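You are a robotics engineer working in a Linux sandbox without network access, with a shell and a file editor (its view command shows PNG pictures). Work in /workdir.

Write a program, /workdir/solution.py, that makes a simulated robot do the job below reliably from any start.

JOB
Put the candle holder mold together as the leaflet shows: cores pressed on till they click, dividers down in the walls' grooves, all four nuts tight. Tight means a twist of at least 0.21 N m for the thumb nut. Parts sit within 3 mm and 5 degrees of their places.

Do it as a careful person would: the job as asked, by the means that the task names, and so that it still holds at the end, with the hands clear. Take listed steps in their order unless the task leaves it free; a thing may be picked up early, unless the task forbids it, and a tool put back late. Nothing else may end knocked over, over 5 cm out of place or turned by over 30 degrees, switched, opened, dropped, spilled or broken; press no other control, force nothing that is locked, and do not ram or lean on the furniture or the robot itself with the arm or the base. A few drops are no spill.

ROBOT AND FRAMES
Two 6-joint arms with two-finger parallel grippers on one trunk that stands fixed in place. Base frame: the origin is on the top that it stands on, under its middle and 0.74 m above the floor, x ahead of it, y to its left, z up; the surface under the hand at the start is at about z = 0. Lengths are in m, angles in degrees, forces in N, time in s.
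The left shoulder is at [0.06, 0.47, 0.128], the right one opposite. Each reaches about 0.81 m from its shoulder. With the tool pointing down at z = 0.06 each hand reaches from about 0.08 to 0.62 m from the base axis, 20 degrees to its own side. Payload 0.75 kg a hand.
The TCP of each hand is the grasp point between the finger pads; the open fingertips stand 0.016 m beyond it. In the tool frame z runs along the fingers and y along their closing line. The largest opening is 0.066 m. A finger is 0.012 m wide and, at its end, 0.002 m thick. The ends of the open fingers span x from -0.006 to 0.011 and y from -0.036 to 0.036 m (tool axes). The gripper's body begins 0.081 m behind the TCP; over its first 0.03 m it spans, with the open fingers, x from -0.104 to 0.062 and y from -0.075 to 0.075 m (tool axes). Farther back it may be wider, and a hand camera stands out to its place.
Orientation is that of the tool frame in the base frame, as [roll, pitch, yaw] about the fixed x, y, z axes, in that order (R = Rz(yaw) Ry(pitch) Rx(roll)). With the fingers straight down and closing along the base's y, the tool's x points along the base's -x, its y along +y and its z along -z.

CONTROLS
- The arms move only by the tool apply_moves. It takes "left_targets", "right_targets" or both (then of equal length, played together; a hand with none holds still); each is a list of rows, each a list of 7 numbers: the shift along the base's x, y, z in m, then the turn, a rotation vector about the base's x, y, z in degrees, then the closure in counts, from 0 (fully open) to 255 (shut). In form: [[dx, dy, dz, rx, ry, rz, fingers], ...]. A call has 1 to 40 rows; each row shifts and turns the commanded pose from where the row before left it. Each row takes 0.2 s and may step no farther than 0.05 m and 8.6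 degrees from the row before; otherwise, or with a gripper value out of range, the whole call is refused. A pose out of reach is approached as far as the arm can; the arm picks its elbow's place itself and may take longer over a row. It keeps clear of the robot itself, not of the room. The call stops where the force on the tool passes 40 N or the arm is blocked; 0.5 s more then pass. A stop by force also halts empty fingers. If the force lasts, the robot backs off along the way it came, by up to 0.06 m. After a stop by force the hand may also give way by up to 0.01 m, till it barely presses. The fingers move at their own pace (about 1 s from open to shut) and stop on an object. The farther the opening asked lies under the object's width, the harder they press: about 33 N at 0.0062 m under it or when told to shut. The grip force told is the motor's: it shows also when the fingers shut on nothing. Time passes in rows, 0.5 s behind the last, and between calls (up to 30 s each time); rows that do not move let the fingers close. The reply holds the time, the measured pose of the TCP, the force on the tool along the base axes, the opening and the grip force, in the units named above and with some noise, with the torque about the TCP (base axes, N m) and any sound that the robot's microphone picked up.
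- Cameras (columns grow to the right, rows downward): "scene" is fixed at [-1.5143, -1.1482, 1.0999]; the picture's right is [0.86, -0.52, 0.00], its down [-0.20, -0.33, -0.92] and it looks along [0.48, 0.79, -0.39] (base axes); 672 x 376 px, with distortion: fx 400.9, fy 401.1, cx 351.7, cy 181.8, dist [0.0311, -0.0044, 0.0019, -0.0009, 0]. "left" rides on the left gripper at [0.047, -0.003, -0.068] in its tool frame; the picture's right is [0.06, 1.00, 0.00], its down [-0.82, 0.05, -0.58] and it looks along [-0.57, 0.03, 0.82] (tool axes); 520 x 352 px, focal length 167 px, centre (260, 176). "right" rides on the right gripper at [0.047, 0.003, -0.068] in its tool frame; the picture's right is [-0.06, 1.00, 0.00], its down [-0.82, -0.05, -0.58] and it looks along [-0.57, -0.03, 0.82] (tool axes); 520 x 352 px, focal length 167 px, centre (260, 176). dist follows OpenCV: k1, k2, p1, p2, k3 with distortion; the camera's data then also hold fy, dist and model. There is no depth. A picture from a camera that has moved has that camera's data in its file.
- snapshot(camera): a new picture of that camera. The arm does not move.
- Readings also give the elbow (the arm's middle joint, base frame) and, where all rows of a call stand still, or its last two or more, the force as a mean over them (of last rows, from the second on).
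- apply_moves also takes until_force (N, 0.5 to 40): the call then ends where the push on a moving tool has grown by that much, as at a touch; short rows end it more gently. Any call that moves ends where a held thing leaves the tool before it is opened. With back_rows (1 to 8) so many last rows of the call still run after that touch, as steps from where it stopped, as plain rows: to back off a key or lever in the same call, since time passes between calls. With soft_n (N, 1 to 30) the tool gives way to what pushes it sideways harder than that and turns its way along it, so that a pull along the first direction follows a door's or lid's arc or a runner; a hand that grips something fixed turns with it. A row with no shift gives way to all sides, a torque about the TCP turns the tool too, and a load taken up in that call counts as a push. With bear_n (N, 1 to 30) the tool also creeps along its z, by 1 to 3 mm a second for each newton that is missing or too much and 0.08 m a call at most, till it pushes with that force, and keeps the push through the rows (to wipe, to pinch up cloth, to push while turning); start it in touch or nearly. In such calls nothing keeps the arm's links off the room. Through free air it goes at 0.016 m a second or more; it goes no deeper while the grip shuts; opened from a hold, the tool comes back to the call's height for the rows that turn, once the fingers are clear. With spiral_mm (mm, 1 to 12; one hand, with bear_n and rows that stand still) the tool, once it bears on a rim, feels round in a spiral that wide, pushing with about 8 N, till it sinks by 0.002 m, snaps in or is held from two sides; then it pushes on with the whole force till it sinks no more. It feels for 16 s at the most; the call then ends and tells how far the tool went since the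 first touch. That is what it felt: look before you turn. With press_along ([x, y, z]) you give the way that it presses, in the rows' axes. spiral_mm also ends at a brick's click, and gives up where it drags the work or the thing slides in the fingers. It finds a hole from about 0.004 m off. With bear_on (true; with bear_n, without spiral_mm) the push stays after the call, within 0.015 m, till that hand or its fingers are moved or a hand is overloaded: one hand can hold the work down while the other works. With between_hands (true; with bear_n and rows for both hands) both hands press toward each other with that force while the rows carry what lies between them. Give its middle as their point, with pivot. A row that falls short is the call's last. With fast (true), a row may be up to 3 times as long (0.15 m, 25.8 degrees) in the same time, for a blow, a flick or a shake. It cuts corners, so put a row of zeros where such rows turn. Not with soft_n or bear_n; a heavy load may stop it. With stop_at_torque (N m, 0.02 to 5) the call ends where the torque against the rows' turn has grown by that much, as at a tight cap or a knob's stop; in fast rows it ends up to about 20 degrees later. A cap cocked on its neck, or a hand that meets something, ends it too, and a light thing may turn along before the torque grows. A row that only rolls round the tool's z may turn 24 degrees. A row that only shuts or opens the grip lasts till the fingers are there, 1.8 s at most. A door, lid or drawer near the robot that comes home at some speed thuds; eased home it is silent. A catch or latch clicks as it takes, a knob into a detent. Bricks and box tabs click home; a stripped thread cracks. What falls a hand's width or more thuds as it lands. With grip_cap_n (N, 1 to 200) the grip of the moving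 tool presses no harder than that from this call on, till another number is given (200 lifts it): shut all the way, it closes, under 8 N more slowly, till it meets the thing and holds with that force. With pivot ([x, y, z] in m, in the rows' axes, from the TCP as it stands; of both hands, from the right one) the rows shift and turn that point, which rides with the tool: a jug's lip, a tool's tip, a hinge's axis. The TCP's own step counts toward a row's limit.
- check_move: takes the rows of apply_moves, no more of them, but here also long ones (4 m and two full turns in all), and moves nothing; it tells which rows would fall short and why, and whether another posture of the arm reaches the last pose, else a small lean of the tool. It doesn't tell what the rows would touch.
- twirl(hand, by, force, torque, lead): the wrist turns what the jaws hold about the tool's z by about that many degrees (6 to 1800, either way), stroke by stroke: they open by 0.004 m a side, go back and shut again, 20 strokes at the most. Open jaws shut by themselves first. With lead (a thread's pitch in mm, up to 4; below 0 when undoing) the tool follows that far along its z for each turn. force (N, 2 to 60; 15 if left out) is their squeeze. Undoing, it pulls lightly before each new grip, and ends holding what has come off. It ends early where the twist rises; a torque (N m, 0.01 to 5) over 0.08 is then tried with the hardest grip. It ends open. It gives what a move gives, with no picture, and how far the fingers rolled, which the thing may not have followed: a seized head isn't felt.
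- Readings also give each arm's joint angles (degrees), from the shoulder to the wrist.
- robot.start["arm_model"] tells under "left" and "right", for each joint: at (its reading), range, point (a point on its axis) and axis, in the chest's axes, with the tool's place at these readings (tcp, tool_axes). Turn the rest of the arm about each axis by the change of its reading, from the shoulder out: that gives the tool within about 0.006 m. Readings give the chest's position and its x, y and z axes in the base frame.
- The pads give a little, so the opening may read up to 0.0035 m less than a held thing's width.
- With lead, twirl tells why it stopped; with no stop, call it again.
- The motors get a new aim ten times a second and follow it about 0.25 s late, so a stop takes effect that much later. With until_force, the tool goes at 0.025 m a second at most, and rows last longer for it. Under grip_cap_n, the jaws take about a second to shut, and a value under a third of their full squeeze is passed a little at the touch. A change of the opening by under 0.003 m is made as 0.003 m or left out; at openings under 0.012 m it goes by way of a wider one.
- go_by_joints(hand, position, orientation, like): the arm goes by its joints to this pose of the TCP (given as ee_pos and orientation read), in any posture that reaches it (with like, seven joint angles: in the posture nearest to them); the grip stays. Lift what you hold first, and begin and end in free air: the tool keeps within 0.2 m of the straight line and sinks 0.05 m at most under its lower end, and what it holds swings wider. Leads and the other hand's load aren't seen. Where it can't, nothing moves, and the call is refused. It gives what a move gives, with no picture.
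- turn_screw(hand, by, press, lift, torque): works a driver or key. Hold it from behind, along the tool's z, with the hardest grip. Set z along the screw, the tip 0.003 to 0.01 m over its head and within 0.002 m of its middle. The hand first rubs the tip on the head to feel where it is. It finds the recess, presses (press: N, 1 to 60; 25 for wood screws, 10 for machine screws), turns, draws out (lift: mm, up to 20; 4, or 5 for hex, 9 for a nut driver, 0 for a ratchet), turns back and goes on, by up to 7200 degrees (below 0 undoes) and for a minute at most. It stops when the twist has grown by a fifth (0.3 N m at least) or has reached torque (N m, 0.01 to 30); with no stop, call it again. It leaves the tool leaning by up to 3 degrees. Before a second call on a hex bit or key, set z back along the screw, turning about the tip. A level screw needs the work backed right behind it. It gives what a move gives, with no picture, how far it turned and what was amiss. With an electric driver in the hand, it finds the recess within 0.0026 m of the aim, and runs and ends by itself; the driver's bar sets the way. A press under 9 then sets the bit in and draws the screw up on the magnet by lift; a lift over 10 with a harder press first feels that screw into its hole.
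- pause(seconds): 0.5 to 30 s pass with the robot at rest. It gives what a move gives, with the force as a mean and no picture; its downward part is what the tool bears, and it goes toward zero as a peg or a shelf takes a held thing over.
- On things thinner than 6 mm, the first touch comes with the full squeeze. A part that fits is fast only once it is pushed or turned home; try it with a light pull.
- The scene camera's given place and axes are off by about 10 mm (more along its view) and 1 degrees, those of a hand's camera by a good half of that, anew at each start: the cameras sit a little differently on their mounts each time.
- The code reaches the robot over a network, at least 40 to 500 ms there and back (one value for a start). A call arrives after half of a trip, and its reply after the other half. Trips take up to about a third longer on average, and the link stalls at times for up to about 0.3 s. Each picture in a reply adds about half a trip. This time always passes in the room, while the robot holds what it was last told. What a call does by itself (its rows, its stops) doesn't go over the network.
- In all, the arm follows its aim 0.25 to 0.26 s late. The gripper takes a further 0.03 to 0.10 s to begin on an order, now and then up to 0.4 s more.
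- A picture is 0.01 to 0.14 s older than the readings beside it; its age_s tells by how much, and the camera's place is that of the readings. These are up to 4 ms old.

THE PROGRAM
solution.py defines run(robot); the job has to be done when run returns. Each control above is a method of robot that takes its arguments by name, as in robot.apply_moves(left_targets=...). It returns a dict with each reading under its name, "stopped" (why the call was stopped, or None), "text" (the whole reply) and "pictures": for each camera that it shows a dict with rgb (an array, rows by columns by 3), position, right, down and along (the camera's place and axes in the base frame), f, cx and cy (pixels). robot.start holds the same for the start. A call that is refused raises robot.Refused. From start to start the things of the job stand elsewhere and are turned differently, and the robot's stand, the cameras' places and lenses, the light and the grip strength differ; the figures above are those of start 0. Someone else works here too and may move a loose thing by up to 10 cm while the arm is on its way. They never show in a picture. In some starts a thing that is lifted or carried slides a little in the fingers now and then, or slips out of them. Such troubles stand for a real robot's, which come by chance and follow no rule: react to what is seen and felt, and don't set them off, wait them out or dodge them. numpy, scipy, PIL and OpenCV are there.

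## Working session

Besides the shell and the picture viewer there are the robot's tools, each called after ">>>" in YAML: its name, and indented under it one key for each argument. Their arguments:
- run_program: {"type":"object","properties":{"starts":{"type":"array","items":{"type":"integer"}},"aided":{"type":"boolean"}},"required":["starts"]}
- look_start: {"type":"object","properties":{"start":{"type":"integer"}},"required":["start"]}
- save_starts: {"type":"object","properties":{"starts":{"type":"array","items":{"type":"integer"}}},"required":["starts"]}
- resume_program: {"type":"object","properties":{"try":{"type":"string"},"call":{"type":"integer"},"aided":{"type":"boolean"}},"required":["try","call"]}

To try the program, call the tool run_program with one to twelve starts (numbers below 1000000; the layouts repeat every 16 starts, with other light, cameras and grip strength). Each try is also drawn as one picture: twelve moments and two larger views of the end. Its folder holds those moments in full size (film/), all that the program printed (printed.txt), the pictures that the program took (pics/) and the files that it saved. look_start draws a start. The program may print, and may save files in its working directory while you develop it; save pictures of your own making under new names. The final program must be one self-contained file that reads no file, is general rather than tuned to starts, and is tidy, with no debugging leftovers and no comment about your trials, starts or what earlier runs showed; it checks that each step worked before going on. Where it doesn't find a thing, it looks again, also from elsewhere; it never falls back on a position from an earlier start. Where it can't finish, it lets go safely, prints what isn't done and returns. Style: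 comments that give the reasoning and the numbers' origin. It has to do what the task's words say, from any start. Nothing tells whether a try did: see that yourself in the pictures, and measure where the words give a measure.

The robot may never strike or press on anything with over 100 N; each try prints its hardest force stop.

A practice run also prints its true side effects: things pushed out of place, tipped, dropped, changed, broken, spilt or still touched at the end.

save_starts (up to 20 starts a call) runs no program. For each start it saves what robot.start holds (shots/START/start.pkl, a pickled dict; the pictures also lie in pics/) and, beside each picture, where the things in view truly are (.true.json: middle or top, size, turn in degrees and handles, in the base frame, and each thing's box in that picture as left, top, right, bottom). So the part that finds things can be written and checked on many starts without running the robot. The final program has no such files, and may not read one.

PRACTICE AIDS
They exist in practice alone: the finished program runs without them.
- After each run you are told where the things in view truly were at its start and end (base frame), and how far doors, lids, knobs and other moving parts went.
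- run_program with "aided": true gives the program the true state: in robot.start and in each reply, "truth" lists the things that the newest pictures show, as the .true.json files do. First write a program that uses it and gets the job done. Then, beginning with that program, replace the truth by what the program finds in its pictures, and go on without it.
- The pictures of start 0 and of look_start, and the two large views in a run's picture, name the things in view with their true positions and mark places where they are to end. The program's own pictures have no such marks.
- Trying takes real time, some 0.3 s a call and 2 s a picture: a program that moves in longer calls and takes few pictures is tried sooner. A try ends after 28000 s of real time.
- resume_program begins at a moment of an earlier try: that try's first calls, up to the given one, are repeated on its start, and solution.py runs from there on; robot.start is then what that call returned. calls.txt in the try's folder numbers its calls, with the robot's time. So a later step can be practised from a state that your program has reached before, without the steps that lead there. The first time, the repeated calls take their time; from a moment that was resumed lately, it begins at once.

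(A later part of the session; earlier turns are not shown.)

```bash
cd /workdir && cat src/d_arm.py src/e_survey.py src/f_plan.py
```

```text
# ------------------------------------------------------------------------- the arms

# Each joint is a spring with friction, as step tests of the joints show: it stays put while
# it lies within HOLD of where the spring wants it, and trails by DRAG while it moves.
HOLD = np.array([0.35, 0.80, 0.60, 0.30, 0.35, 0.40]) * DEG
DRAG = np.array([0.22, 0.55, 0.37, 0.08, 0.08, 0.15]) * DEG
STIFFNESS = np.array([200.0, 200.0, 200.0, 40.0, 40.0, 40.0])   # N m / rad
# The longest distance from shoulder to wrist is 0.606 m; sag and friction need the rest.
WRIST_REACH = 0.594


def yaw_and_lean(rotation):
    """Split a tool's orientation into a turn about z and then a lean from straight down."""
    axis = np.cross(-UP, rotation[:, 2])
    sine = np.linalg.norm(axis)
    lean = axis / (sine + 1e-12) * math.atan2(sine, -rotation[2, 2])
    yaw = yaw_of(turn(-lean) @ rotation @ TOOL_DOWN)
    return yaw, turn(-yaw * UP) @ lean


def tool_pose(position, yaw, pitch=0.0):
    """The tool with its camera looking toward `yaw`, the fingers pitched that way by `pitch`."""
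    return frame(turn(yaw * UP) @ turn([0, -pitch, 0]) @ TOOL_DOWN, position)


def pose_in(reply, side):
    roll, pitch, yaw = np.radians(reply[side + "_orientation"])
    return frame(turn(yaw * UP) @ turn([0, pitch, 0]) @ turn([roll, 0, 0]), reply[side + "_ee_pos"])


class Arm(Chain):
    """One arm with its camera.  Poses outside this class are true ones, not readings."""

    def __init__(self, robot, side):
        super().__init__(side)
        self.robot, self.side = robot, side
        self.offsets, self.closure, self.snaps = np.zeros(6), 0, 0
        self.balance, self.mask_margin, self.pairs = np.ones(3), 16, []
        self.note(robot.start)
        self.drag = DRAG
        self.rest = self.joints   # the readings at which the joints' springs would be slack
        self.nominal_mount = self.mount = np.eye(4)
        self.shift = np.zeros(3)
        self.pairs.append((self.reading, View(self, robot.start["pictures"][side], 0).reported))
        self.relate_camera()
        self.mount = self.nominal_mount

    def note(self, reply):
        self.reply, self.reading = reply, pose_in(reply, self.side)
        self.joints = self.joints_for(self.reading)
        self.opening = reply[self.side + "_gripper_width"]
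        self.force = np.array(reply[self.side + "_force"])  # DEV
        self.snaps += "snap" in reply["text"]
        return reply

    @property
    def tool(self):
        return self.forward(self.joints + self.offsets)[0]

    def relate_camera(self):
        """The reported camera rides on the reported tool, plus a small fixed shift in the base."""
        slopes = np.concatenate([np.c_[tool[:3, :3], np.eye(3)] for tool, _ in self.pairs]
                                + [np.c_[np.zeros((3, 3)), 0.2 * np.eye(3)]])
        spans = np.concatenate([camera[:3, 3] - tool[:3, 3] for tool, camera in self.pairs] + [np.zeros(3)])
        place, self.shift = np.split(np.linalg.lstsq(slopes, spans, rcond=None)[0], 2)
        rotation = np.mean([tool[:3, :3].T @ camera[:3, :3] for tool, camera in self.pairs], axis=0)
        self.nominal_mount = frame(turn(turn_vector(rotation)), place)

    def reading_behind(self, camera):
        return upright(*-self.shift) @ camera @ inverse(self.nominal_mount)

    def look(self):
        view = View(self, self.robot.snapshot(camera=self.side)["pictures"][self.side], self.opening)
        self.pairs.append((self.reading, view.reported))
        return view

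    def reaches(self, pose, roll_margin=12 * DEG):
        joints = self.joints_for(pose) - self.offsets
        margin = np.r_[[4 * DEG] * 5, roll_margin]
        return (np.all(joints > JOINT_LOW + margin) and np.all(joints < JOINT_HIGH - margin)
                and joints[4] > 20 * DEG and np.linalg.norm(self.wrist(pose)) < WRIST_REACH)

    def path(self, goal, step):
        """Poses on a straight line to the goal; the hand turns the way that its last joint allows."""
        start = self.tool
        (yaw, lean), (end_yaw, end_lean) = yaw_and_lean(start[:3, :3]), yaw_and_lean(goal[:3, :3])
        change = self.sense * (self.joints_for(goal) - self.joints - self.offsets)
        rough = change[0] - change[5]
        swing = rough + wrap(end_yaw - yaw - rough)
        shift = goal[:3, 3] - start[:3, 3]
        angle = abs(swing) + np.linalg.norm(end_lean - lean)
        count = math.ceil(max(np.linalg.norm(shift) / step, angle / (6 * DEG), 1))
        # Rows at both ends are shorter, which spares a held part the jolt.
        shares = np.cumsum([0.5] + [1] * (count - 1) + [0.5]) / count if count > 1 else [1.0]
        return [frame(turn((yaw + s * swing) * UP) @ turn(lean + s * (end_lean - lean)) @ TOOL_DOWN,
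                      start[:3, 3] + s * shift) for s in shares]

    def aim(self, rest):
        """The commanded pose under which gravity lets the arm hang at these joint readings."""
        elbow = UPPER_ARM[0] * math.cos(rest[1]) + UPPER_ARM[2] * math.sin(rest[1])
        forearm = FOREARM * math.sin(rest[1] + rest[2])
        # Degrees of sag per m of lever, fitted to commands and readings.
        sag = np.array([0, 1.5 * forearm + 4.0 * elbow, 2.4 * forearm, 0, 0, 0]) * DEG
        return self.forward(rest - sag)[0]

    def drive(self, rests, **options):
        """Play one row for each of these rest points."""
        for first in range(0, len(rests), 40):
            batch = rests[first:first + 40]
            aims = [self.aim(rest) for rest in [self.rest, *batch]]
            rows = [np.r_[b[:3, 3] - a[:3, 3], turn_vector(b[:3, :3] @ a[:3, :3].T) / DEG].tolist()
                    + [self.closure] for a, b in zip(aims, aims[1:])]
            try:
                self.note(self.robot.apply_moves(**{self.side + "_targets": rows}, **options))
            except self.robot.Refused as refusal:
                raise Trouble(f"a move of the {self.side} arm was refused: {refusal}") from refusal
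            self.rest = batch[-1]
            if self.reply["stopped"]:
                self.rest = self.joints
                if "stop_at_torque" not in options or "torque" not in self.reply["stopped"]:
                    raise Trouble(f"the {self.side} arm stopped: {self.reply['stopped']}")
                return

    def track(self, goals, step):
        """Joint readings along straight lines through the goals."""
        start = self.joints
        track = [start]
        for goal in goals:
            track += [self.joints_for(pose) - self.offsets for pose in self.path(goal, step)]
            self.joints = track[-1]
        self.joints = start
        return track

    def move(self, *goals, step=0.03, touching=False):
        """Go to the goals in turn, leading each joint by its drag.

        The lead is taken back at the end, so that the arm does not creep on."""
        track = self.track(goals, step)
        rests, lead = [], np.zeros(6)
        for before, joints in zip(track, track[1:]):
            lead = np.clip(lead + 4 * (joints - before), -self.drag, self.drag)
            rests.append(joints + lead)
        self.drive(rests + [rests[-1]] * 2 + [track[-1]])
        if not touching:
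            # Where a sliding joint came to rest tells how far off its spring and drag are reckoned.
            slid = np.abs(track[-1] - track[max(0, len(track) - 5)]) > 0.3 * DEG
            miss = slid * np.clip(self.joints - track[-1], -HOLD, HOLD)
            self.drag = np.clip(self.drag - 0.12 * miss * np.sign(lead), DRAG / 2, HOLD)
            self.rest = self.joints + np.clip(self.rest + 0.7 * miss - self.joints, -HOLD, HOLD)

    def error(self, goal):
        return goal[:3, 3] - self.tool[:3, 3]

    def press(self, force, point=(0, 0, 0)):
        """Let the joints' springs push a point of the tool downward from where it is."""
        tool, motions = self.forward(self.joints + self.offsets)
        rise = motions[2] + np.cross(motions[3:].T, carry(tool, point))[:, 2]
        rest = self.joints - force * rise / STIFFNESS
        self.drive(list(np.linspace(self.rest, rest, 4)[1:]) + [rest] * 2)

    def set_opening(self, opening, **options):
        self.closure = int(round(255 * (1 - np.clip(opening / FULL_OPENING, 0, 1))))
        self.drive([self.rest], **options)


# -------------------------------------------------------------------------- survey

# Tool places (x, |y|, pitch) at 0.24 m height from which each arm sees its half of the table.
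SURVEY = ((0.26, 0.38, 0), (0.42, 0.37, 14), (0.42, 0.17, 14), (0.29, 0.13, 0), (0.16, 0.21, -4))
SURVEY_HEIGHT = 0.24
# Hand turn against the arm's direction, height and pitch, for seeing one place from all sides.
POSTURES = ((-120, 0.21, 0), (-60, 0.15, -12), (0, 0.14, 12), (55, 0.22, 10), (120, 0.16, -6))


def park_pose(arm):
    return tool_pose((0.24, -0.42 * arm.sense, SURVEY_HEIGHT), 0)


def survey(arm, round_):
    """Pictures of the arm's half of the table; each round takes them from other angles."""
    views, yaw = [], (0, 30, -30)[round_ % 3] * arm.sense * DEG
    arm.move(park_pose(arm))
    arm.set_opening(FULL_OPENING)
    for x, y, pitch in SURVEY:
        arm.move(tool_pose((x, -y * arm.sense, SURVEY_HEIGHT), yaw, pitch * DEG), step=0.04)
        views.append(arm.look())
    arm.move(park_pose(arm), step=0.04)
    return views


def balance_colours(arm, views):
    """Scale the channels so that the brown paper on the table has its standard colour."""
    pixels = np.concatenate([view.raw[:140:2, ::2].reshape(-1, 3) for view in views]) + 1.0
    red, green, blue = pixels.T
    paper = (red > green) & (red < 1.35 * green) & (blue > 0.6 * green) & (blue < 0.9 * green)
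    arm.balance = TABLE_COLOUR / np.median(pixels[paper & (green > 70)], axis=0)


def find_mount(arm, views):
    """Place the camera on the hand by the fingers' edges, which are the same in every picture."""
    blend = copy.copy(views[0])
    blend.raw = np.percentile([view.raw for view in views], 75, axis=0)
    for reach in (28, 16, 8, 4, 2):
        adjust([arm], finger_sightings([blend], reach), [], reach)
    arm.mask_margin = 3
    for view in views:
        view.update()


def viewpoint(arm, place, roll, height, pitch):
    """The tool pose with one of the POSTURES from which the camera sees a place on the table."""
    toward = place - arm.shoulder
    pose = tool_pose((0, 0, height), math.atan2(toward[1], toward[0]) + arm.sense * roll * DEG, pitch * DEG)
    ray = pose[:3, :3] @ [-0.3, 0, 1]   # the middle of the picture's free part
    eye = carry(pose, arm.mount[:3, 3])
    pose[:2, 3] = place[:2] - (eye - ray * eye[2] / ray[2])[:2]
    return pose


def calibration_views(arm, plate):
    """Look at the plate with the hand turned all ways: that tells each joint's offset apart."""
    views = []
    for posture in POSTURES:
        pose = viewpoint(arm, plate.pose[:3, 3], *posture)
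        pose[0, 3] = np.clip(pose[0, 3], 0.2, 0.36)   # clear of the mast and of the leaflet
        while not arm.reaches(raised(pose, 0.02), 0) and abs(pose[1, 3]) < 0.3:
            pose[1, 3] -= 0.01 * arm.sense
        arm.move(pose, step=0.04)
        views.append(arm.look())
    arm.move(park_pose(arm), step=0.04)
    return views


def rough_plate(views):
    evidence = from_above(colour_evidence(views, "plate"), PLATE_TOP)
    matches = best_matches(evidence, SIZE["plate"], False, 1, 0.2)
    if not matches:
        raise Trouble("the base plate is not in sight")
    return Part("plate", matches[0][1])


def calibrate_on_plate(arms, views, plate):
    """Match the plate in each view by itself, from coarse to fine; then match all views at once."""
    for shift, angle, reaches in ((0.015, 4 * DEG, (26, 14, 7, 3)), (0.008, 2 * DEG, (14, 7, 3)),
                                  (0.003, 0.5 * DEG, (5, 3))):
        sightings = finger_sightings(views, 3)
        for view in views:
            fit = Fit(plate, [view], plate.pose, camera_doubt(view, plate.pose, shift, angle), reaches)
            if fit.good(60, 0.7):
                sightings.append((sight(view, plate, fit.pose, 2), plate))
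        for reach in (24, 3):
            adjust(arms, sightings, [plate], reach)
        for view in views:
            view.update()
    if any(sum(sighting.view.arm is arm for sighting, part in sightings if part) < 3 for arm in arms):
        raise Trouble("too few pictures show the base plate clearly to calibrate on it")


def find_leaflet(views):
    """The leaflet's easel as a solid.  Seen from above, its foot is where the white paper begins."""
    width, slope, height, depth = 0.42, 20 * DEG, 0.29, 0.08   # an A3 sheet, leaning back
    evidence = from_above(colour_evidence(views, "paper"), 0.005)
    evidence[:int((0.44 - MAP_CORNER[0]) / CELL)] = -1   # the grey plate and walls lie nearer
    strip = 0.03
    for _, foot in best_matches(evidence, (width, strip), False, 5, 0.2):
        foot = foot @ upright(0, 0, 0, -math.pi / 2)
        if foot[0, 3] < 0.63 and abs(foot[1, 3]) < 0.2 and abs(yaw_of(foot)) < 25 * DEG:
            sheet = foot @ upright(-strip / 2, 0) @ frame(turn([0, slope, 0]))
            return [(sheet @ upright(depth / 2, 0, height / 2), np.array([depth, width, height]) / 2, False)]
    return []


# ------------------------------------------------------------------------ planning

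# The hand behind the fingers, in the tool frame: rail, camera, motor box and wrist.
HAND_BODY = np.concatenate([lattice((-0.03, 0.03), (-0.08, 0.08), (-0.115, -0.07)),
                            lattice((0.03, 0.065), (-0.015, 0.015), (-0.095, -0.065)),
                            lattice((-0.12, -0.04), (-0.033, 0.033), (-0.15, -0.095)),
                            lattice((-0.04, 0.04), (-0.04, 0.04), (-0.22, -0.16))])
# The table, then the robot itself: the mast's foot, joint and column, and the arms' bases.
FIXTURES = [(upright(0.3, 0, -0.058), np.array([1, 1, 0.05]), False),
            (upright(0, 0, 0.02), np.array([0.056, 0.056, 0.025]), True),
            (upright(0, 0, 0.08), np.array([0.044, 0.044, 0.035]), True),
            (frame(turn([0, -12 * DEG, 0]), (-0.04, 0, 0.3)), np.array([0.022, 0.022, 0.2]), True),
            (upright(0.06, 0.47, 0.09), np.array([0.065, 0.065, 0.09]), True),
            (upright(0.06, -0.47, 0.09), np.array([0.065, 0.065, 0.09]), True)]
TRAVEL_HEIGHT = STUD_TOP + 0.022   # of the lowest point of the hand and its load

PAD = np.array([0.002, 0, 0.011])   # where the finger pads press, in the tool frame
# The pads' height on each part: the fingertips then clear the table, the rack and the cores.
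PAD_HEIGHT = {"core": 0.009, "nut": 0.008, "wall": 0.027, "divider": 0.028}
LYING_PAD_HEIGHT = {"wall": 0.010, "divider": 0.0045}   # at a divider the tips touch its floor
# The room between a part and each finger while the hand comes to it, and while it leaves.
COMING, LEAVING = 0.009, 0.005
LEANS = np.array([0, -10, 10, -18, 18, -25, 25, -32, 32]) * DEG
# Two hands on one part lean away from each other, each this far from the part's middle.
SHARED_LEAN, SHARED_SHIFT = 22 * DEG, 0.013
# The turns about the vertical after which a part is the same as before.
SPINS = {"core": np.arange(18) * 20 * DEG, "nut": np.arange(18) * 20 * DEG,
         "wall": [0.0], "divider": [0.0, math.pi]}


def hand_points(opening):
    fingers = [(x, s * y, TIP_Z - h) for h in (0, 0.008, 0.016, 0.028, 0.042, 0.06) for s in (-1, 1)
               for x in np.linspace(-0.004 - 0.33 * h, 0.010 + 0.2 * h, 3)
               for y in (opening / 2, opening / 2 + 0.003 + 0.43 * h)]
    return np.r_[fingers, HAND_BODY]


def aloft(pose, points):
    """The pose raised until these points of it pass over everything on the table."""
    return raised(pose, max(0.0, TRAVEL_HEIGHT - carry(pose, points)[:, 2].min()))


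def grip_pose(part, flip, lean, shared=False):
    """The tool in a part's frame.  It can lean only about the line on which the fingers close."""
    along = -shared * SHARED_SHIFT * np.sign(lean) * math.cos(flip)
    height = (LYING_PAD_HEIGHT if part.lying else PAD_HEIGHT)[part.kind] + 0.003 * abs(math.sin(lean))
    pad = PAD * [part.kind != "nut", 1, 1]   # a nut lies on the wrist's axis
    return tool_pose((along, 0, height), flip, lean) @ upright(*-pad)


class Obstacles:
    def __init__(self, solids):
        self.into = np.array([inverse(pose)[:3] for pose, _, _ in solids])
        self.half = np.array([half for _, half, _ in solids])[:, :, None]
        self.round = np.array([round_ for _, _, round_ in solids])

    def gaps(self, points):
        """The distance from each solid to the nearest of the points."""
        local = np.abs(self.into[:, :, :3] @ points.T + self.into[:, :, 3:])
        local[self.round, 0] = np.hypot(local[self.round, 0], local[self.round, 1])
        local[self.round, 1] = 0
        return np.sqrt(np.sum(np.maximum(local - self.half, 0) ** 2, axis=1).min(axis=1))

    def crowding(self, points, margin=0.014):
        """0 where all is farther off than the margin, and 1 for each solid that is touched."""
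        return np.sum(np.maximum(1 - self.gaps(points) / margin, 0) ** 2)


def stance_cost(arm, tool, hand, load, obstacles):
    """How awkward a tool pose is: stretched, folded, twisted or hemmed in.  Infinite if impossible."""
    high = aloft(tool, load)
    if not (arm.reaches(high) and arm.reaches(tool)):
        return math.inf
    points = carry(tool, hand)
    if obstacles.gaps(points).min() < 0.002:
        return math.inf
    reach, roll = np.linalg.norm(arm.wrist(high)), abs(arm.joints_for(tool)[5])
    return ((max(reach - 0.55, 0) / 0.05) ** 2 + (max(0.24 - reach, 0) / 0.08) ** 2
            + 0.2 * (roll / JOINT_HIGH[5]) ** 2 + 4 * obstacles.crowding(points))


def stances(arms, part, pose, room, obstacles, leans=LEANS, whim=0.0):
    """For each arm and grip, the least cost of holding the part at this pose, and the spin for it.

    A `whim` adds that much chance to the costs, so that what has failed is tried another way."""
    table, hand, spins = {}, hand_points(part.size[1] + 2 * room), SPINS[part.kind]
    if part.lying:
        leans, spins = (-SHARED_LEAN, SHARED_LEAN), [0.0]
        hand[:, 2] = np.minimum(hand[:, 2], TIP_Z - 0.005)   # the tips may touch what it lies on
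    for flip in (0.0, math.pi) if len(spins) == 1 else (0.0,):
        for lean in leans:
            grip = grip_pose(part, flip, lean, part.lying)
            load = carry(inverse(grip), part.points())
            # Leaning forward lowers the camera, which then judges places less well.
            strain = (lean / (20 * DEG)) ** 2 * (0.6 if lean > 0 else 0.3)
            for arm in arms:
                cost, spin = min(
                    (stance_cost(arm, pose @ upright(0, 0, 0, spin) @ grip, hand, load, obstacles)
                     + whim * random.random(), spin) for spin in spins)
                if cost < math.inf:
                    table[arm, flip, lean] = cost + strain, spin
    return table


def least_cost(table):
    return min((cost for cost, _ in table.values()), default=math.inf)


class Transfer:
    """The cheapest way for one hand to take a part from one table of stances to another."""

    def __init__(self, part, source, target, place):
        self.part, self.source, self.target, self.cost = part, source, target, math.inf
        for key in source:
            if key in target and source[key][0] + target[key][0] < self.cost:
                self.cost, self.arm = source[key][0] + target[key][0], key[0]
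                self.grip, self.spin = grip_pose(part, *key[1:], part.lying), source[key][1]
                self.place = place @ upright(0, 0, 0, target[key][1])


def free_spots(part, obstacles):
    """Poses on the bare table between the arms where the part could stand for a while."""
    yaws = np.arange({"wall": 8, "divider": 4}.get(part.kind, 1)) * 45 * DEG
    spots = [upright(x, y, 0, yaw) for x in np.arange(0.12, 0.45, 0.035)
             for y in np.arange(-0.315, 0.32, 0.035) for yaw in yaws]
    points = part.points()
    # Farther out lie the finished mosaic pieces and the tools, which are not mapped.
    return [spot for spot in spots if np.abs(carry(spot, points)[:, 1]).max() < 0.36
            and obstacles.gaps(carry(spot, points))[1:].min() > 0.018]


def route(arm, goal, points, obstacles):
    """Way points to a goal: up, across and down; by way of the open middle if turning needs room."""
    start, end = aloft(arm.tool, points), aloft(goal, points)
    ways = [[start, end]]
    for x, y in ((0.27, 0.12), (0.27, 0.22), (0.27, 0.33), (0.2, 0.25)):
        hubs = [frame(pose[:3, :3], (x, -y * arm.sense, pose[2, 3])) for pose in (start, end)]
        if all(arm.reaches(hub, 0) for hub in hubs):
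            ways.append([start, *hubs, end])

    def cost(way):
        track = arm.track(way, 0.03)[len(arm.track(way[:1], 0.03)):]
        tools = [arm.forward(joints + arm.offsets)[0] for joints in track]
        return sum(0.002 + 0.05 * (not arm.reaches(tool, 0)) + obstacles.crowding(carry(tool, points), 0.02)
                   for tool in tools)
    return min(ways, key=cost) + [goal]
```

```bash
cd /workdir && cat src/g_bench.py; sed -n 1,260p src/h_job.py
```

```text
# ----------------------------------------------------------- keeping track of things

class Bench:
    """The arms, and what is known of the things on the table."""

    def __init__(self, robot):
        self.arms = [Arm(robot, side) for side in ("left", "right")]
        self.plate, self.loose, self.leaflet, self.rack = None, [], [], []
        self.lost = []     # parts that are missing, each where it was last seen
        self.busy = None   # the arm that is out of its parking place
        self.rounds = 0    # how often the table has been surveyed

    @property
    def parts(self):
        return [self.plate, *self.plate.riders, *self.loose]

    def fitted(self, *kinds):
        return [rider for rider in self.plate.riders if rider.kind in kinds]

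    def missing(self, kind):
        return COUNT[kind] - sum(part.kind == kind for part in self.parts)

    def obstacles(self, *but, clutter=False):
        solids = FIXTURES + self.leaflet + self.rack + solids_of(self.parts, *but)
        if clutter:
            # Clear cups, hard to see and 0.11 m high, may stand beyond the farthest part.
            edge = max([0.525] + [part.pose[0, 3] + 0.06 for part in self.loose])
            solids.append((upright(edge + 0.2, 0, 0.05), np.array([0.2, 0.7, 0.06]), False))
        return Obstacles(solids)

    def travel(self, arm, goal, load=None):
        """Take the hand to a pose over the top of everything, once the other hand has made way."""
        if self.busy is not arm:
            self.park()
        self.busy, points = arm, hand_points(FULL_OPENING)
        if load:
            points = np.r_[points, carry(inverse(arm.tool) @ load.pose, load.points())]
        arm.move(*route(arm, goal, points, self.obstacles(load)), step=0.016 if load else 0.03)

    def park(self):
        if self.busy:
            self.travel(self.busy, park_pose(self.busy))
        self.busy = None

    def survey(self):
        self.rounds += 1
        return [view for arm in self.arms for view in survey(arm, self.rounds - 1)]

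    def calibrate(self):
        """Find the cameras on the hands, the joints' offsets, and everything on the table."""
        for arm in self.arms:
            arm.move(park_pose(arm))
        views = self.survey()
        for arm in self.arms:
            own = [view for view in views if view.arm is arm]
            balance_colours(arm, own)
            find_mount(arm, own)
        plate = rough_plate(views)
        for arm in self.arms:
            views += calibration_views(arm, plate)
            on_mount = step_between(arm.nominal_mount, arm.mount)
            arm.relate_camera()
            arm.mount = nudge(arm.nominal_mount, on_mount)
        for view in views:
            view.update()
        calibrate_on_plate(self.arms, views, plate)
        self.plate = plate
        # The parts that a first search finds sharpen the calibration for the second.
        for _ in range(2):
            self.find_loose(views)
            refine_calibration(self.arms, views, self.parts, (3, 2))
        self.leaflet = find_leaflet(views)
        # The rack is a block 0.018 m high with a slot every 0.036 m.
        self.rack = [(part.pose @ upright(0, 0, 0.003), np.array([0.031, 0.018, 0.009]), False)
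                     for part in self.loose if part.floor == RACK_FLOOR]
        self.lost = [Part(kind, plate.pose) for kind in SEATS for _ in range(self.missing(kind))]
        log_truth(self)  # DEV

    def find_loose(self, views):
        """List the parts that stand upright on the table or in the rack."""
        self.loose = []
        for kind in ("wall", "core", "nut", "divider"):
            floors = (RACK_FLOOR, 0.0) if kind == "divider" else (0.0,)
            for part in [part for floor in floors for part in detect(kind, views, self.parts, floor)]:
                part.floor = min(floors, key=lambda floor: abs(floor - part.pose[2, 3]))
                if (self.missing(kind) and abs(part.pose[2, 3] - part.floor) < 0.004
                        and not self.knows(part)):
                    part.put(part.level_pose())
                    self.loose.append(part)
        log('loose', [(p.kind, (p.pose[:3, 3] * 1e3).round().tolist()) for p in self.loose])  # DEV

    def knows(self, part):
        return any(other.kind == part.kind and np.linalg.norm(other.middle() - part.middle()) < 0.015
                   for other in self.parts)

    def find_mold(self, views):
        """Try the plate where it was, where its colour is, and under any wall at a fitted one's height."""
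        def likely(kind, height):
            evidence = from_above(colour_evidence(views, kind), height, 2)
            return [pose for _, pose in best_matches(evidence, SIZE[kind], False, COUNT[kind], 0.1)]
        before, fits = self.plate.level_pose(), []
        under_walls = [wall @ upright(0, s * STUD_Y) for wall in likely("wall", WALL_TOP) for s in (-1, 1)]
        for guess in [before] + likely("plate", PLATE_TOP) + under_walls:
            if guess[:3, 0] @ before[:3, 0] < 0:
                guess = guess @ upright(0, 0, 0, math.pi)
            self.plate.put(guess)
            fits.append(Fit(self.plate, views, guess, spread(0.01, 0.001, 0.1 * DEG, 3 * DEG), (8, 4, 2),
                            self.plate.riders, [self.plate] + self.fitted("core", "wall")))
        best = max(fits, key=lambda fit: fit.matched * fit.share)
        found = best.good(100, 0.5)
        self.plate.put(best.pose if found else before)
        log('find_mold', [(f.matched, f.expected) for f in fits], best.pose[:2, 3] * 1e3)  # DEV
        if not found:
            raise Trouble("the mold is not in sight")

    def look_around(self, place):
        """Near pictures of a place from all sides that the nearer arm can get to."""
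        arm = min(self.arms, key=lambda arm: np.linalg.norm(place - arm.shoulder))
        views, hand, obstacles = [], hand_points(FULL_OPENING), self.obstacles()
        for posture in POSTURES:
            pose = viewpoint(arm, place, *posture)
            if stance_cost(arm, pose, hand, hand, obstacles) < 3:
                self.travel(arm, pose)
                views.append(arm.look())
        return views

    def take_stock(self):
        """Look over the whole table anew, and closely wherever a part that is missing was last."""
        self.park()
        views, before = self.survey(), self.loose + self.lost
        self.find_mold(views)
        self.find_loose(views)
        self.lost = [part for part in before if self.missing(part.kind) and not self.knows(part)]
        for part in list(self.lost):
            if self.missing(part.kind):
                views += self.look_around(part.middle())
                found = detect_fallen(part, views, self.parts)
                log('fallen', part.kind, found and (found.lying, found.middle() * 1e3, round(tilt_of(found.pose) / DEG), round(yaw_of(found.pose) / DEG)))  # DEV
                if found:
                    self.loose.append(found)
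                    self.lost.remove(part)
        log_truth(self)  # DEV

    def locate(self, view, part, shift=0.004, members=None):
        """Correct a part's place by a near view, in which it is known to about `shift`."""
        if part is self.plate and not members:
            members = [part] + self.fitted("core", "wall")
        if part.floor is None:
            guess, covariance = part.pose, spread(shift, shift / 2, 2 * DEG, 2 * DEG)
        else:
            guess, covariance = part.level_pose(), spread(shift, 0.0005, 0.05 * DEG, shift / 0.2)
        fit = Fit(part, [view], guess, covariance + camera_doubt(view, guess, 0.0005, 0.15 * DEG),
                  (10, 5, 3, 2) if shift > 0.002 else (4, 3, 2), self.parts, members)
        log_fit('locate', part, guess, fit)  # DEV
        if fit.good():
            part.put(fit.pose)
        return fit


# ------------------------------------------------------------------------- the job

# The height above its seat at which a part first meets its pin, studs or grooves,
ENTRY = {"core": PIN_TOP - PLATE_TOP, "wall": STUD_TOP - PLATE_TOP, "divider": SIZE["wall"][2],
         "nut": STUD_TOP - WALL_TOP}
# how far off it may be and still go in, and how far from its middle it is guided.
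CAPTURE = {"core": 0.0011, "wall": 0.002, "divider": 0.0008, "nut": 0.002}
GUIDED_AT = {"core": 0.0, "wall": STUD_X, "divider": SIZE["divider"][0] / 2, "nut": 0.0}
NUT_START = 0.008   # above its seat, where a nut rests on the first turn of the thread
HANDOVER = (0.29, 0.0, 0.2)   # in easy reach of both arms, and well above the mold
FULL_GRIP = 200   # N; this lifts the cap
# The twist to be read at a tight nut: the 0.21 N m asked, 0.05 N m of friction in the wrist,
# and twice the reading's noise.
TIGHT = 0.32


class HoleSearch:
    """Where an opening may truly be, around where it is seen, given the places that missed it."""

    def __init__(self, capture):
        self.places = np.mgrid[-16:17, -16:17].reshape(2, -1).T * 0.00025
        self.capture = capture
        self.belief = np.exp(-0.5 * np.sum(self.places ** 2, axis=1) / (0.7 * capture) ** 2)

    def hit(self, place):
        """The chance that a part coming down at this place goes in, for each place of the opening."""
        distance = np.linalg.norm(self.places - place, axis=-1)
        return 0.6 / (1 + (distance / self.capture) ** 4)

    def missed(self, place):
        self.belief *= 1 - self.hit(place)

    def best(self):
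        return self.places[np.argmax(self.hit(self.places[:, None]) @ self.belief)]


class Hold:
    """A part in a hand, from picking it up to letting it go."""

    def __init__(self, bench, arm, part, grip):
        self.bench, self.arm, self.part, self.grip = bench, arm, part, grip
        self.held = inverse(grip)   # the part in the tool frame

    def goal(self, pose):
        return pose @ inverse(self.held)

    def follow(self):
        self.part.put(self.arm.tool @ self.held)

    def holds(self):
        """Whether the fingers are shut on the part's width; the pads give a little."""
        return self.arm.closure == 255 and -0.004 < self.arm.opening - self.part.size[1] < 0.0015

    def pick_up(self, room):
        self.bench.travel(self.arm, self.goal(raised(self.part.pose, 0.045)))
        self.take(room, UP)

    def take(self, room, back):
        """Look at the part from close by, come to it from the side `back`, and shut."""
        bench, arm, part = self.bench, self.arm, self.part
        arm.set_opening(part.size[1] + 2 * room)
        view = arm.look()
        found = bench.locate(view, part).good()
        keep(bench, view, 'above')  # DEV
        if not found:
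            raise Trouble(f"the {part.kind} is not where it was")
        goal = self.goal(part.pose)
        arm.move(upright(*0.02 * back) @ goal)
        arm.move(goal, step=0.008, touching=part.lying)
        state(arm, 'at', goal)  # DEV
        if np.linalg.norm(arm.error(goal)) > 0.002:
            arm.move(goal, touching=part.lying)
            state(arm, 'again', goal)  # DEV
        if np.linalg.norm(arm.error(goal)) > 0.005:
            raise Trouble(f"something is in the way of the fingers at the {part.kind}")
        self.held = inverse(arm.tool) @ part.pose
        arm.set_opening(0, grip_cap_n=FULL_GRIP)
        state(arm, 'shut', goal)  # DEV
        if not self.holds():
            raise Trouble(f"the fingers did not close on the {part.kind}")
        self.follow()

    def hand_over(self):
        """Pass a lying part to the other hand, which takes it by its faces; returns the new Hold.

        One hand cannot roll a part upright, as its body would meet the table.  So each of the
        two tilts by half of the quarter turn, toward its own side."""
        bench, giver, part = self.bench, self.arm, self.part
        taker = next(arm for arm in bench.arms if arm is not giver)
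        place = upright(*HANDOVER, 0 if taker.side == "left" else math.pi) @ frame(turn([45 * DEG, 0, 0]))
        bench.travel(giver, self.goal(place), part)
        view = self.look()
        keep(bench, view, 'offer', part)  # DEV
        on_foot = frame(turn([-90 * DEG, 0, 0]), part.size * [0, -0.5, 0.5])
        righted = bench.loose[bench.loose.index(part)] = Part(part.kind, part.pose @ on_foot)
        righted.floor = None
        lean = math.copysign(SHARED_LEAN, self.grip[0, 3])
        grip = min((grip_pose(righted, 0, lean, True), grip_pose(righted, math.pi, -lean, True)),
                   key=lambda grip: abs(taker.joints_for(righted.pose @ grip)[5]))
        hold, leaver = Hold(bench, taker, righted, grip), taker
        try:
            taker.move(*(hold.goal(righted.pose) @ upright(0, 0, -back) for back in (0.15, 0.045)))
            hold.take(0.012, -taker.tool[:3, 2])
            leaver, bench.busy = giver, taker
        finally:
            leaver.set_opening(leaver.opening + 2 * LEAVING)
            leaver.move(leaver.tool @ upright(0, 0, -0.04), step=0.01)
            leaver.move(leaver.tool @ upright(0, 0, -0.1), park_pose(leaver))
        return hold

    def look(self):
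        """Measure how the part lies in the fingers.  It can slide and pivot between the pads only."""
        view, part = self.arm.look(), self.part
        slip = step_between(np.eye(4), self.held @ self.grip) * [1, 0, 1, 0, 1, 0]
        held = nudge(np.eye(4), slip) @ inverse(self.grip)
        # Its weight and the work push it up or down; only a round part is apt to shift sideways.
        down, sideways = view.tool[2, :3] * [-1, 0, -1], 0.002 if part.kind in ROUND else 0.0007
        covariance = np.diag(np.square([sideways, 0.0003, sideways, 0.3 * DEG, 3 * DEG, 0.3 * DEG]))
        covariance[:3, :3] += 0.003 ** 2 * np.outer(down, down)
        lever = adjoint(inverse(held) @ upright(*PAD))
        for slid in (0, 0.005, 0.01):
            part.put(view.tool @ upright(*slid * down) @ held)
            fit = Fit(part, [view], part.pose, lever @ covariance @ lever.T, (8, 4, 3, 2), self.bench.parts)
            log_fit('inhand', part, view.tool @ self.held, fit)  # DEV
            if fit.good():
                self.held = inverse(view.tool) @ fit.pose
                break
        self.follow()
        return view

    def let_go(self):
        arm = self.arm
        arm.press(0)
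        self.follow()
        arm.set_opening(self.part.size[1] + 2 * LEAVING)
        arm.move(aloft(arm.tool, hand_points(arm.opening)), step=0.012)

    def set_down(self, place):
        """Stand the part on the table, and see that it stays standing."""
        bench, arm, part = self.bench, self.arm, self.part
        bench.travel(arm, self.goal(raised(place, 0.025)), part)
        view = self.look()
        keep(bench, view, 'spot')  # DEV
        arm.move(self.goal(raised(place, -0.001)), step=0.004, touching=True)
        arm.press(5, self.held[:3, 3])
        self.follow()
        state(arm, 'down', self.goal(place))  # DEV
        if part.pose[2, 3] > 0.005:
            raise Trouble(f"something lies where the {part.kind} was to stand")
        self.let_go()
        part.floor, view = 0.0, arm.look()
        if not bench.locate(view, part).good():
            raise Trouble(f"the {part.kind} does not stand where it was put")
        if part.kind == "wall" and not part.lying:
            face_grooves(part, [view])

    def put_aside(self):
        """Set the part down on the free spot that suits the present grip best."""
        part, obstacles = self.part, self.bench.obstacles(self.part, clutter=True)
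        hand, load = hand_points(part.size[1] + 2 * COMING), carry(self.held, part.points())
        spots = [spot @ upright(0, 0, 0, spin) for spot in free_spots(part, obstacles)
                 for spin in SPINS[part.kind]]
        costs = [stance_cost(self.arm, self.goal(spot), hand, load, obstacles) + gap(spot, part.pose)
                 + obstacles.crowding(carry(spot, part.points()), 0.04) for spot in spots]
        if min(costs, default=math.inf) == math.inf:
            raise Trouble(f"there is no room to put the {part.kind} down")
        self.set_down(spots[np.argmin(costs)])

    def aim(self, seat, shift=0.001):
        """Measure the part and the mold in one picture; returns the part's place over its seat."""
        bench = self.bench
        view = self.look()
        fit = bench.locate(view, bench.plate, shift)
        if self.part.kind == "divider":
            bench.locate(view, bench.plate, 0.0005, bench.fitted("wall"))
        keep(bench, view, 'aim', self.part)  # DEV
        if fit.expected > 60 and fit.share < 0.3:
            raise Trouble("the mold is not where it was")
        return self.over(seat)

    def over(self, seat):
        """The part's level offset from its seat, and the height of its higher end."""
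        self.follow()
        reach = GUIDED_AT[self.part.kind]
        ends = carry(inverse(self.bench.plate.pose @ seat) @ self.part.pose, [(reach, 0, 0), (-reach, 0, 0)])
        return ends[:, :2].mean(axis=0), ends[:, 2].max()

    def seat_goal(self, seat, offset, height):
        return self.goal(self.bench.plate.pose @ seat @ upright(*offset, height))

    def enter(self, seat):
        """Bring the part onto its pin, studs or grooves; where it lands on a rim, lift and try beside."""
        bench, arm, kind = self.bench, self.arm, self.part.kind
        entry, search = ENTRY[kind], HoleSearch(CAPTURE[kind])
        bench.travel(arm, self.seat_goal(seat, (0, 0), TRAVEL_HEIGHT - seat[2, 3]), self.part)
        self.aim(seat, 0.004)
        # Coming in from the side keeps the first joint sliding; it would stick on a small correction.
        outward = self.part.pose[:3, 3] - arm.shoulder
        aside = upright(*np.cross(UP, outward) / np.linalg.norm(outward) * 0.005)
        errors = [np.zeros(2)]
        for attempt in range(16):
            # Part of each miss is the arm's own habit, part is skidding on the rim.
            offset = search.best()
            aim = offset - 0.6 * np.mean(errors, axis=0)
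            arm.move(aside @ self.seat_goal(seat, aim, entry + 0.014), step=0.012)
            self.aim(seat)
            arm.move(self.seat_goal(seat, aim, entry + 0.007), self.seat_goal(seat, aim, entry - 0.007),
                     step=0.003, touching=True)
            log('  landed', kind, attempt, 'aim', aim * 1e3, 'at', self.over(seat)[0] * 1e3, round((self.over(seat)[1] - entry) * 1e3, 1))  # DEV
            landed, height = self.aim(seat)
            log('  seen', landed * 1e3, round((height - entry) * 1e3, 1))  # DEV
            if height < entry - 0.003 and self.go_home(seat):
                return
            search.missed(offset)
            errors.append(np.clip(landed - aim, -0.003, 0.003))
            arm.move(self.seat_goal(seat, self.over(seat)[0], entry + 0.006), step=0.004, touching=True)
        raise Trouble(f"the {kind} does not go into its place")

    def go_home(self, seat):
        """Take a part that has entered all the way down; tells whether it got there."""
        arm, kind, middle = self.arm, self.part.kind, self.held[:3, 3]
        if kind == "nut":
            arm.press(6, middle)
            log('  nut at', self.over(seat))  # DEV
            return self.over(seat)[1] < ENTRY[kind] - 0.005
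        if kind == "core":
            snaps = arm.snaps
            for force in range(6, 35, 4):   # it clicks at about 17 N, and friction takes up to 10 N
                arm.press(force, middle)
                log('  press', force, self.over(seat), arm.force)  # DEV
                if arm.snaps > snaps:
                    return True
            arm.press(0)
            return False
        # Walls and dividers slide freely once both ends are in: go on for as long as they follow.
        height = self.over(seat)[1]
        while height > 0.005:
            below = max(height - 0.02, -0.001)
            arm.move(self.seat_goal(seat, self.over(seat)[0], below), step=0.004, touching=True)
            before, height = height, self.aim(seat)[1]
            log('  sunk', round(height * 1e3, 1), self.over(seat)[0] * 1e3, arm.force)  # DEV
            if height > max(before - 0.004, 0.005):
                return False
        arm.press(8, middle)
        return True

    def fit(self, seat):
        """Put the part in its seat, let go, and see that it sits there."""
        bench, part = self.bench, self.part
        self.enter(seat)
        self.let_go()
        view = self.arm.look()
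        mold_seen = bench.locate(view, bench.plate, 0.002).good()
        seat = raised(seat, NUT_START) if part.kind == "nut" else seat
        fit = Fit(part, [view], part.pose, spread(0.002, 0.003, 1.5 * DEG, 1 * DEG), (6, 3, 2), bench.parts)
        log_fit('check', part, bench.plate.pose @ seat, fit)  # DEV
        keep(bench, view, 'done', part)  # DEV
        # Its place is held to about 1 mm by pin, studs or grooves, so a part is either in or well out.
```

```bash
cd /workdir && sed -n 261,520p src/h_job.py; cat lib/dev.py; cat tools/sum.sh tools/build.sh
```

```text
        off = np.abs(step_between(bench.plate.pose @ seat, fit.pose)[:3]).max()
        if mold_seen and not (fit.good() and off < 0.0045):
            raise Trouble(f"the {part.kind} has not stayed in its place")
        part.seat = seat
        bench.loose.remove(part)
        bench.plate.riders.append(part)
        bench.plate.put(bench.plate.pose)


class Wrench:
    """A hand that turns a nut down its stud, stroke by stroke, with its last joint."""

    def __init__(self, bench, nut):
        self.bench, self.nut = bench, nut
        self.opening = nut.size[1] + 2 * COMING
        obstacles, hand = bench.obstacles(nut), hand_points(self.opening)
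        sweeps = []
        for arm in bench.arms:
            rolls = np.arange(-160, 161, 10) * DEG
            free = [stance_cost(arm, self.tool_at(arm, roll, 0), hand, hand, obstacles) < math.inf
                    and obstacles.gaps(carry(self.tool_at(arm, roll, 0), HAND_BODY)).min() > 0.012
                    for roll in rolls]
            for first in range(len(rolls)):
                count = (free[first:] + [False]).index(False)
                if count > 3:
                    span = rolls[[first, first + count - 1]]
                    reach = np.linalg.norm(arm.wrist(self.tool_at(arm, 0, 0)))
                    sweeps.append((min(span[1] - span[0], 240 * DEG) - 5 * reach, arm, span))
        if not sweeps:
            raise Trouble("no hand has room to turn the nut")
        _, self.arm, span = max(sweeps, key=lambda sweep: sweep[0])
        self.start, self.end = span[::self.arm.sense]   # clockwise, seen from above
        log('wrench', self.arm.side, self.start / DEG, self.end / DEG)  # DEV

    def tool_at(self, arm, roll, height):
        """The upright tool on a nut that is this far above its seat, with the last joint at `roll`."""
        place = carry(self.bench.plate.pose, [*self.nut.seat[:2, 3], WALL_TOP + height + TIP_Z + 0.005])
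        toward = place - arm.shoulder
        return tool_pose(place, math.atan2(toward[1], toward[0]) - arm.sense * roll)

    def roll(self, to, step, **options):
        arm = self.arm
        change = np.r_[0, 0, 0, 0, 0, to - arm.offsets[5] - arm.rest[5]]
        count = math.ceil(abs(change[5]) / step)
        arm.drive([arm.rest + change * (i + 1) / count for i in range(count)], **options)

    def look(self, shift):
        """Measure the mold, and how far above its seat the nut still is."""
        bench, nut = self.bench, self.nut
        view = self.arm.look()
        if not any(bench.locate(view, bench.plate, doubt).good() for doubt in (shift, 0.015)):
            raise Trouble("the mold is not where it was")
        fit = Fit(nut, [view], nut.pose, spread(0.001, 0.002, 0.3 * DEG, 0.1 * DEG), (5, 3, 2), bench.parts)
        log_fit('nut', nut, bench.plate.pose @ upright(*nut.seat[:2, 3], WALL_TOP), fit)  # DEV
        keep(bench, view, 'nut', nut)  # DEV
        if not fit.good(share=0.5):
            rim = carry(inverse(view.camera) @ nut.pose, ring(nut.size * UP, 0.009, 12, "nut")[:, :3])
            column, row = np.clip(view.project(rim), 0, np.array(view.fingers.shape[::-1]) - 1).astype(int).T
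            if not colour_mask(view, "nut")[row, column].any():
                bench.plate.riders.remove(nut)
                bench.lost.append(nut)
            raise Trouble("the nut does not sit on its stud")
        nut.seat[2, 3] = (inverse(bench.plate.pose) @ fit.pose)[2, 3]
        bench.plate.put(bench.plate.pose)
        return nut.seat[2, 3] - WALL_TOP

    def grip(self, height, force, shift=0.0):
        """Come down on the nut and shut; tells whether the pads hold it, clear of the wall."""
        arm = self.arm
        goal = self.tool_at(arm, self.start, np.clip(height - 0.0015, 0, 0.008)) @ upright(-shift, 0)
        arm.move(goal, step=0.004)
        for _ in range(2):
            if np.linalg.norm(arm.error(goal)) > 0.002:
                arm.move(raised(goal, 0.01), step=0.008)
                arm.move(goal, step=0.004)
        arm.set_opening(0, grip_cap_n=force)
        state(arm, 'gripped', goal)  # DEV
        tip = carry(inverse(self.bench.plate.pose) @ arm.tool, [0, 0, TIP_Z])
        return abs(arm.opening - self.nut.size[1]) < 0.0015 and tip[2] > WALL_TOP + 0.0015

    def rise(self):
        """Let go, and swing back for the next stroke well above the wall."""
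        arm = self.arm
        arm.set_opening(self.opening)
        arm.move(upright(0, 0, self.tool_at(arm, 0, 0.019)[2, 3] - arm.tool[2, 3]) @ arm.tool, step=0.008)
        self.roll(self.start, 22 * DEG)

    def run_down(self):
        """Quick strokes with a light grip, which slips before it could harm the thread."""
        arm, lowest, idle = self.arm, math.inf, 0
        while idle < 6:
            height = self.look(0.003)
            lowest, idle = (height, 0) if height < lowest - 0.0005 else (lowest, idle + 1)
            met = False
            if self.grip(height, 10):
                arm.press(4 if height > 0.006 else 1)   # the thread catches under a light push
                self.roll(self.end, (15 if height > 0.002 else 8) * DEG, stop_at_torque=0.1)
                met = arm.reply["stopped"]
            state(arm, f'turned False {bool(met)} False {arm.reply[arm.side + "_ft_torque"]} {arm.joints[5] / DEG:.0f}')  # DEV
            self.rise()
            if met and self.look(0.003) < 0.0015:
                return
        if lowest > 0.0015:
            raise Trouble("the nut does not run down its thread")

    def pull_tight(self):
        """Short strokes with the full grip, until two of them have met the twist of a tight nut.

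        The pads slip over the nut's twelve corners soon after that, so no stroke can strip the
        thread.  They bite best with their middle, which lies 3 mm beside the wrist's axis."""
        arm, proofs = self.arm, 0
        for _ in range(8):
            self.look(0.006)
            twists = [0.0]
            if self.grip(0, FULL_GRIP, 0.003):
                for angle in np.arange(9, 37, 9) * DEG:
                    self.roll(self.start + arm.sense * angle, 4.5 * DEG)
                    twists.append(arm.reply[arm.side + "_ft_torque"][2])
            log('  twists', [round(t, 2) for t in twists])  # DEV
            self.rise()
            proofs += max(twists) >= TIGHT
            if proofs == 2 and self.look(0.006) < 0.0015:
                return
        raise Trouble("the nut does not get tight")

    def tighten(self):
        bench, arm = self.bench, self.arm
        bench.travel(arm, self.tool_at(arm, self.start, 0.025))
        arm.set_opening(self.opening)
        self.run_down()
        self.pull_tight()
        self.nut.tight = True


class Job:
    """Takes the leaflet's steps in order, and starts a step afresh when it has gone wrong."""

    def __init__(self, robot):
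        self.bench, self.hold = Bench(robot), None
        self.setbacks = 0   # since the last part went into its place

    def free_seats(self, kind):
        fitted = self.bench.fitted(kind) if self.bench.plate else []
        return [seat for seat in SEATS[kind] if all(gap(seat, part.seat) > 0.01 for part in fitted)]

    def slack_nuts(self):
        return [nut for nut in self.bench.fitted("nut") if not nut.tight] if self.bench.plate else []

    def to_do(self):
        return [kind for kind in SEATS if self.free_seats(kind)]

    def plan(self, kind, room, wary):
        """The easiest transfer of a loose part to a free seat, or else to where that gets easy.

        Returns it, and whether it goes to the seat.  Unless `wary`, the hand may brush fallen parts."""
        bench, whim = self.bench, max(self.setbacks - 1, 0)
        brushed = [part for part in bench.loose if part.floor is None and not wary]
        transfers = []
        for part in [part for part in bench.loose if part.kind == kind]:
            obstacles = bench.obstacles(part, *brushed, clutter=wary)
            source = stances(bench.arms, part, part.pose, room, obstacles, whim=whim)
            if part.lying and source:
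                return Transfer(part, source, source, part.pose), False
            for seat in self.free_seats(kind) if source else ():
                target = stances(bench.arms, part, bench.plate.pose @ seat, LEAVING, obstacles, whim=whim)
                transfers.append(Transfer(part, source, target, seat))
        # A fallen part goes first, as it may lie in the way of the others.
        transfers = [transfer for transfer in transfers if transfer.part.floor is None] or transfers
        if not transfers:
            return None, False
        best = direct = min(transfers, key=lambda transfer: transfer.cost)
        cost, relay = direct.cost, 3.0   # what setting down and taking up again is worth in awkwardness
        if cost > 2 * relay:
            whole = min(transfers, key=lambda each: least_cost(each.source) + least_cost(each.target))
            part, obstacles = whole.part, bench.obstacles(whole.part, clutter=True)
            for spot in free_spots(part, obstacles):
                there = stances(bench.arms, part, spot, COMING, obstacles, LEANS[:5])
                first, second = Transfer(part, whole.source, there, spot), Transfer(part, there, whole.target, spot)
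                if first.cost + second.cost + relay < cost:
                    best, cost = first, first.cost + second.cost + relay
        log('plan', kind, best.arm.side, 'direct' if best is direct else 'relay', round(cost, 1), 'from', best.part.pose[:2, 3] * 1e3, 'to', best.place[:2, 3] * 1e3, 'lean', round(math.asin(best.grip[0, 2]) / DEG)) if cost < math.inf else 0  # DEV
        return (best if cost < math.inf else None), best is direct

    def bring(self, kind):
        """Take a part of this kind to its seat, or one stage toward it; tells which."""
        for room, wary in ((COMING, True), (0.004, False)):
            transfer, to_seat = self.plan(kind, room, wary)
            if transfer:
                break
        else:
            raise Trouble(f"no {kind} is in sight that a hand could bring to its place")
        part = transfer.part
        part.put(part.pose @ upright(0, 0, 0, transfer.spin))
        self.hold = Hold(self.bench, transfer.arm, part, transfer.grip)
        self.hold.pick_up(room)
        if to_seat:
            self.hold.fit(transfer.place)
        elif part.lying:
            log('plan', kind, transfer.arm.side, 'handover', room)  # DEV
            self.hold = self.hold.hand_over()
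            self.hold.put_aside()
        else:
            self.hold.set_down(transfer.place)
        self.hold = None
        return to_seat

    def free_hands(self):
        """Put down what is held, open the fingers and park the arms."""
        hold, self.hold = self.hold, None
        if hold and hold.arm.closure == 255:
            hold.follow()
            if hold.holds():
                with contextlib.suppress(Trouble):
                    hold.put_aside()
        arm = self.bench.busy
        if arm and arm.closure == 255:
            arm.set_opening(arm.opening + 2 * LEAVING)
        self.bench.park()

    def run(self):
        bench, trouble, stages = self.bench, None, 0
        while (self.to_do() or self.slack_nuts()) and self.setbacks < 7 and stages < 7:
            try:
                if not bench.plate:
                    bench.calibrate()
                elif trouble:
                    self.free_hands()
                    bench.take_stock()
                trouble = None
                if self.slack_nuts():
                    Wrench(bench, self.slack_nuts()[0]).tighten()
                elif not self.bring(self.to_do()[0]):
                    stages += 1
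                    continue
                self.setbacks = stages = 0
            except Trouble as setback:
                log('TROUBLE', setback)  # DEV
                trouble, self.setbacks = setback, self.setbacks + 1
        with contextlib.suppress(Trouble):
            self.free_hands()
        self.report(trouble)

    def report(self, trouble):
        left = [f"{len(self.free_seats(kind))} {kind}(s) not fitted" for kind in self.to_do()]
        left += ["a nut not tight" for _ in self.slack_nuts()]
        print(f"Not done: {', '.join(left)}.  Last trouble: {trouble}." if left else
              "The mold is together, and all four nuts are tight.")


def run(robot):
    Job(robot).run()
import pickle, time, numpy as np, cv2, os
import core as c
np.set_printoptions(precision=2,suppress=True,linewidth=200)
class Logged:
    """logs every call"""
    def __init__(s,robot):
        s._r=robot; s.start=robot.start; s.Refused=robot.Refused; s.log=[('start',{},robot.start)]; s.truth={}; s.f=open('log.txt','w'); s.t0=time.time()
        s.lf=open('log.pkl','wb'); pickle.dump(s.log[0],s.lf); s.n=0
    def say(s,*a): print(f'[{s.n}]',*a,file=s.f,flush=True)
    def __getattr__(s,name):
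        def f(**kw):
            r=getattr(s._r,name)(**kw); s.n+=1; pickle.dump((name,kw,r if s.n<70 else {k:v for k,v in r.items() if k!="pictures"}),s.lf); s.lf.flush(); s.last=r
            if 'truth' in r: s.truth=r['truth']
            extra=[l for l in r.get('text','').split('\n') if not l.startswith(('left_','right_','chest','time_s','taken','left joints','right joints'))]
            if extra or r.get('stopped'): s.say('   <',name,r.get('stopped'),extra)
            return r
        return f
def load(run):
    f=open(run+'/log.pkl','rb'); L=[]
    while True:
        try: x=pickle.load(f)
        except EOFError: return L
        if isinstance(x,list): return x
        L.append(x)
class Replay:
    Refused=RuntimeError
    def __init__(s,run): s.log=load(run); s.start=s.log[0][2]; s.n=0; s.truth=s.start.get('truth')
    def say(s,*a): print(f'[{s.n}]',*a)
    def __getattr__(s,name):
        def f(**kw):
            s.n+=1; n,k,r=s.log[s.n]; assert n==name,(s.n,n,name)
            if 'truth' in r: s.truth=r['truth']
            return r
        return f
KIND={'mold base plate':'plate','grooved mold wall':'wall','mold divider':'divider','round mold core':'core','thumb nut':'nut'}
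def draw(view,parts,k=2,mask=True,reach=None):
    im=cv2.resize(np.uint8(np.clip(view.raw,0,255))[:,:,::-1],None,fx=k,fy=k,interpolation=cv2.INTER_CUBIC)
    if mask:
        cs,_=cv2.findContours(cv2.resize(view.fingers,None,fx=k,fy=k,interpolation=cv2.INTER_NEAREST),cv2.RETR_LIST,cv2.CHAIN_APPROX_SIMPLE); cv2.drawContours(im,cs,-1,(0,200,255),1)
    def dots(U,col):
        for u in U:
            if abs(u).max()<2000: cv2.circle(im,tuple(np.round(((u+.5)*k-.5)*16).astype(int)),16,col,-1,cv2.LINE_AA,4)
    for p in parts:
        L=c.inverse(view.camera)@p.pose; E=p.edges(c.inverse(L)[:3,3]); X=c.carry(L,E[:,:3]); U=view.project(X); ok=(X[:,2]>.02)&view.shows(U)&~view.hidden(X,c.solids_of(parts,p))
        dots(U[ok],(0,255,0))
        if reach: dots(c.Sighting(view,E,L,reach,c.solids_of(parts,p)).pixels,(0,0,255))
    return im
def grid(ims,cols,path='/workdir/tmp/a.png'):
    ims=list(ims)
    while len(ims)%cols: ims.append(np.zeros_like(ims[0]))
    cv2.imwrite(path,np.vstack([np.hstack(ims[i:i+cols]) for i in range(0,len(ims),cols)]))
def state(run,R):
    """calibrated arms and parts of a survey-only run"""
    import sys,io,contextlib; p=f'/workdir/tmp/{run}.pkl'
    if not os.path.exists(p):
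        sys.path.insert(0,'/workdir/tools'); import t_cal
        with contextlib.redirect_stdout(io.StringIO()): arms,V,parts=t_cal.cal('/workdir/runs/'+run)
        for a in arms: a.robot=None
        pickle.dump((arms,V,parts),open(p,'wb'))
    arms,V,parts=pickle.load(open(p,'rb'))
    for a in arms:
        a.robot=R
        if R and 'left_ee_pos' in R.start: a.note(R.start); a.rest=a.joints; a.drag=getattr(a,'drag',c.DRAG)
    return arms,V,parts
#!/bin/sh
# short summary of a run's log
for r in "$@"; do printf "== $r: "; grep -E "plan |TROUBLE|landed|UNSEEN|Trace|Error|turned|heard" $r/log.txt | grep -v "heard: snap" | sed -E 's/ +/ /g' | awk '/landed/{n++; next} /turned/{m++; if($5=="True") {printf "x%d s%d ",n,m; n=0; m=0}; next} {if(n) printf "x%d ",n; if(m) printf "s%d ",m; n=0; m=0} /plan /{printf "%s%s%s:", substr($3,1,1),toupper(substr($4,1,1)),($5=="direct"?"":"("$5")"); next} {printf "\n   %s ",substr($0,1,120)} END{print " x" n, "s" m}'; done
#!/bin/sh
# lib/core.py: with dev lines; final.py: without
cd /workdir && cat src/[a-z]_*.py > lib/core.py && grep -v '# DEV$' lib/core.py > final.py && cat lib/hooks.py >> lib/core.py
```

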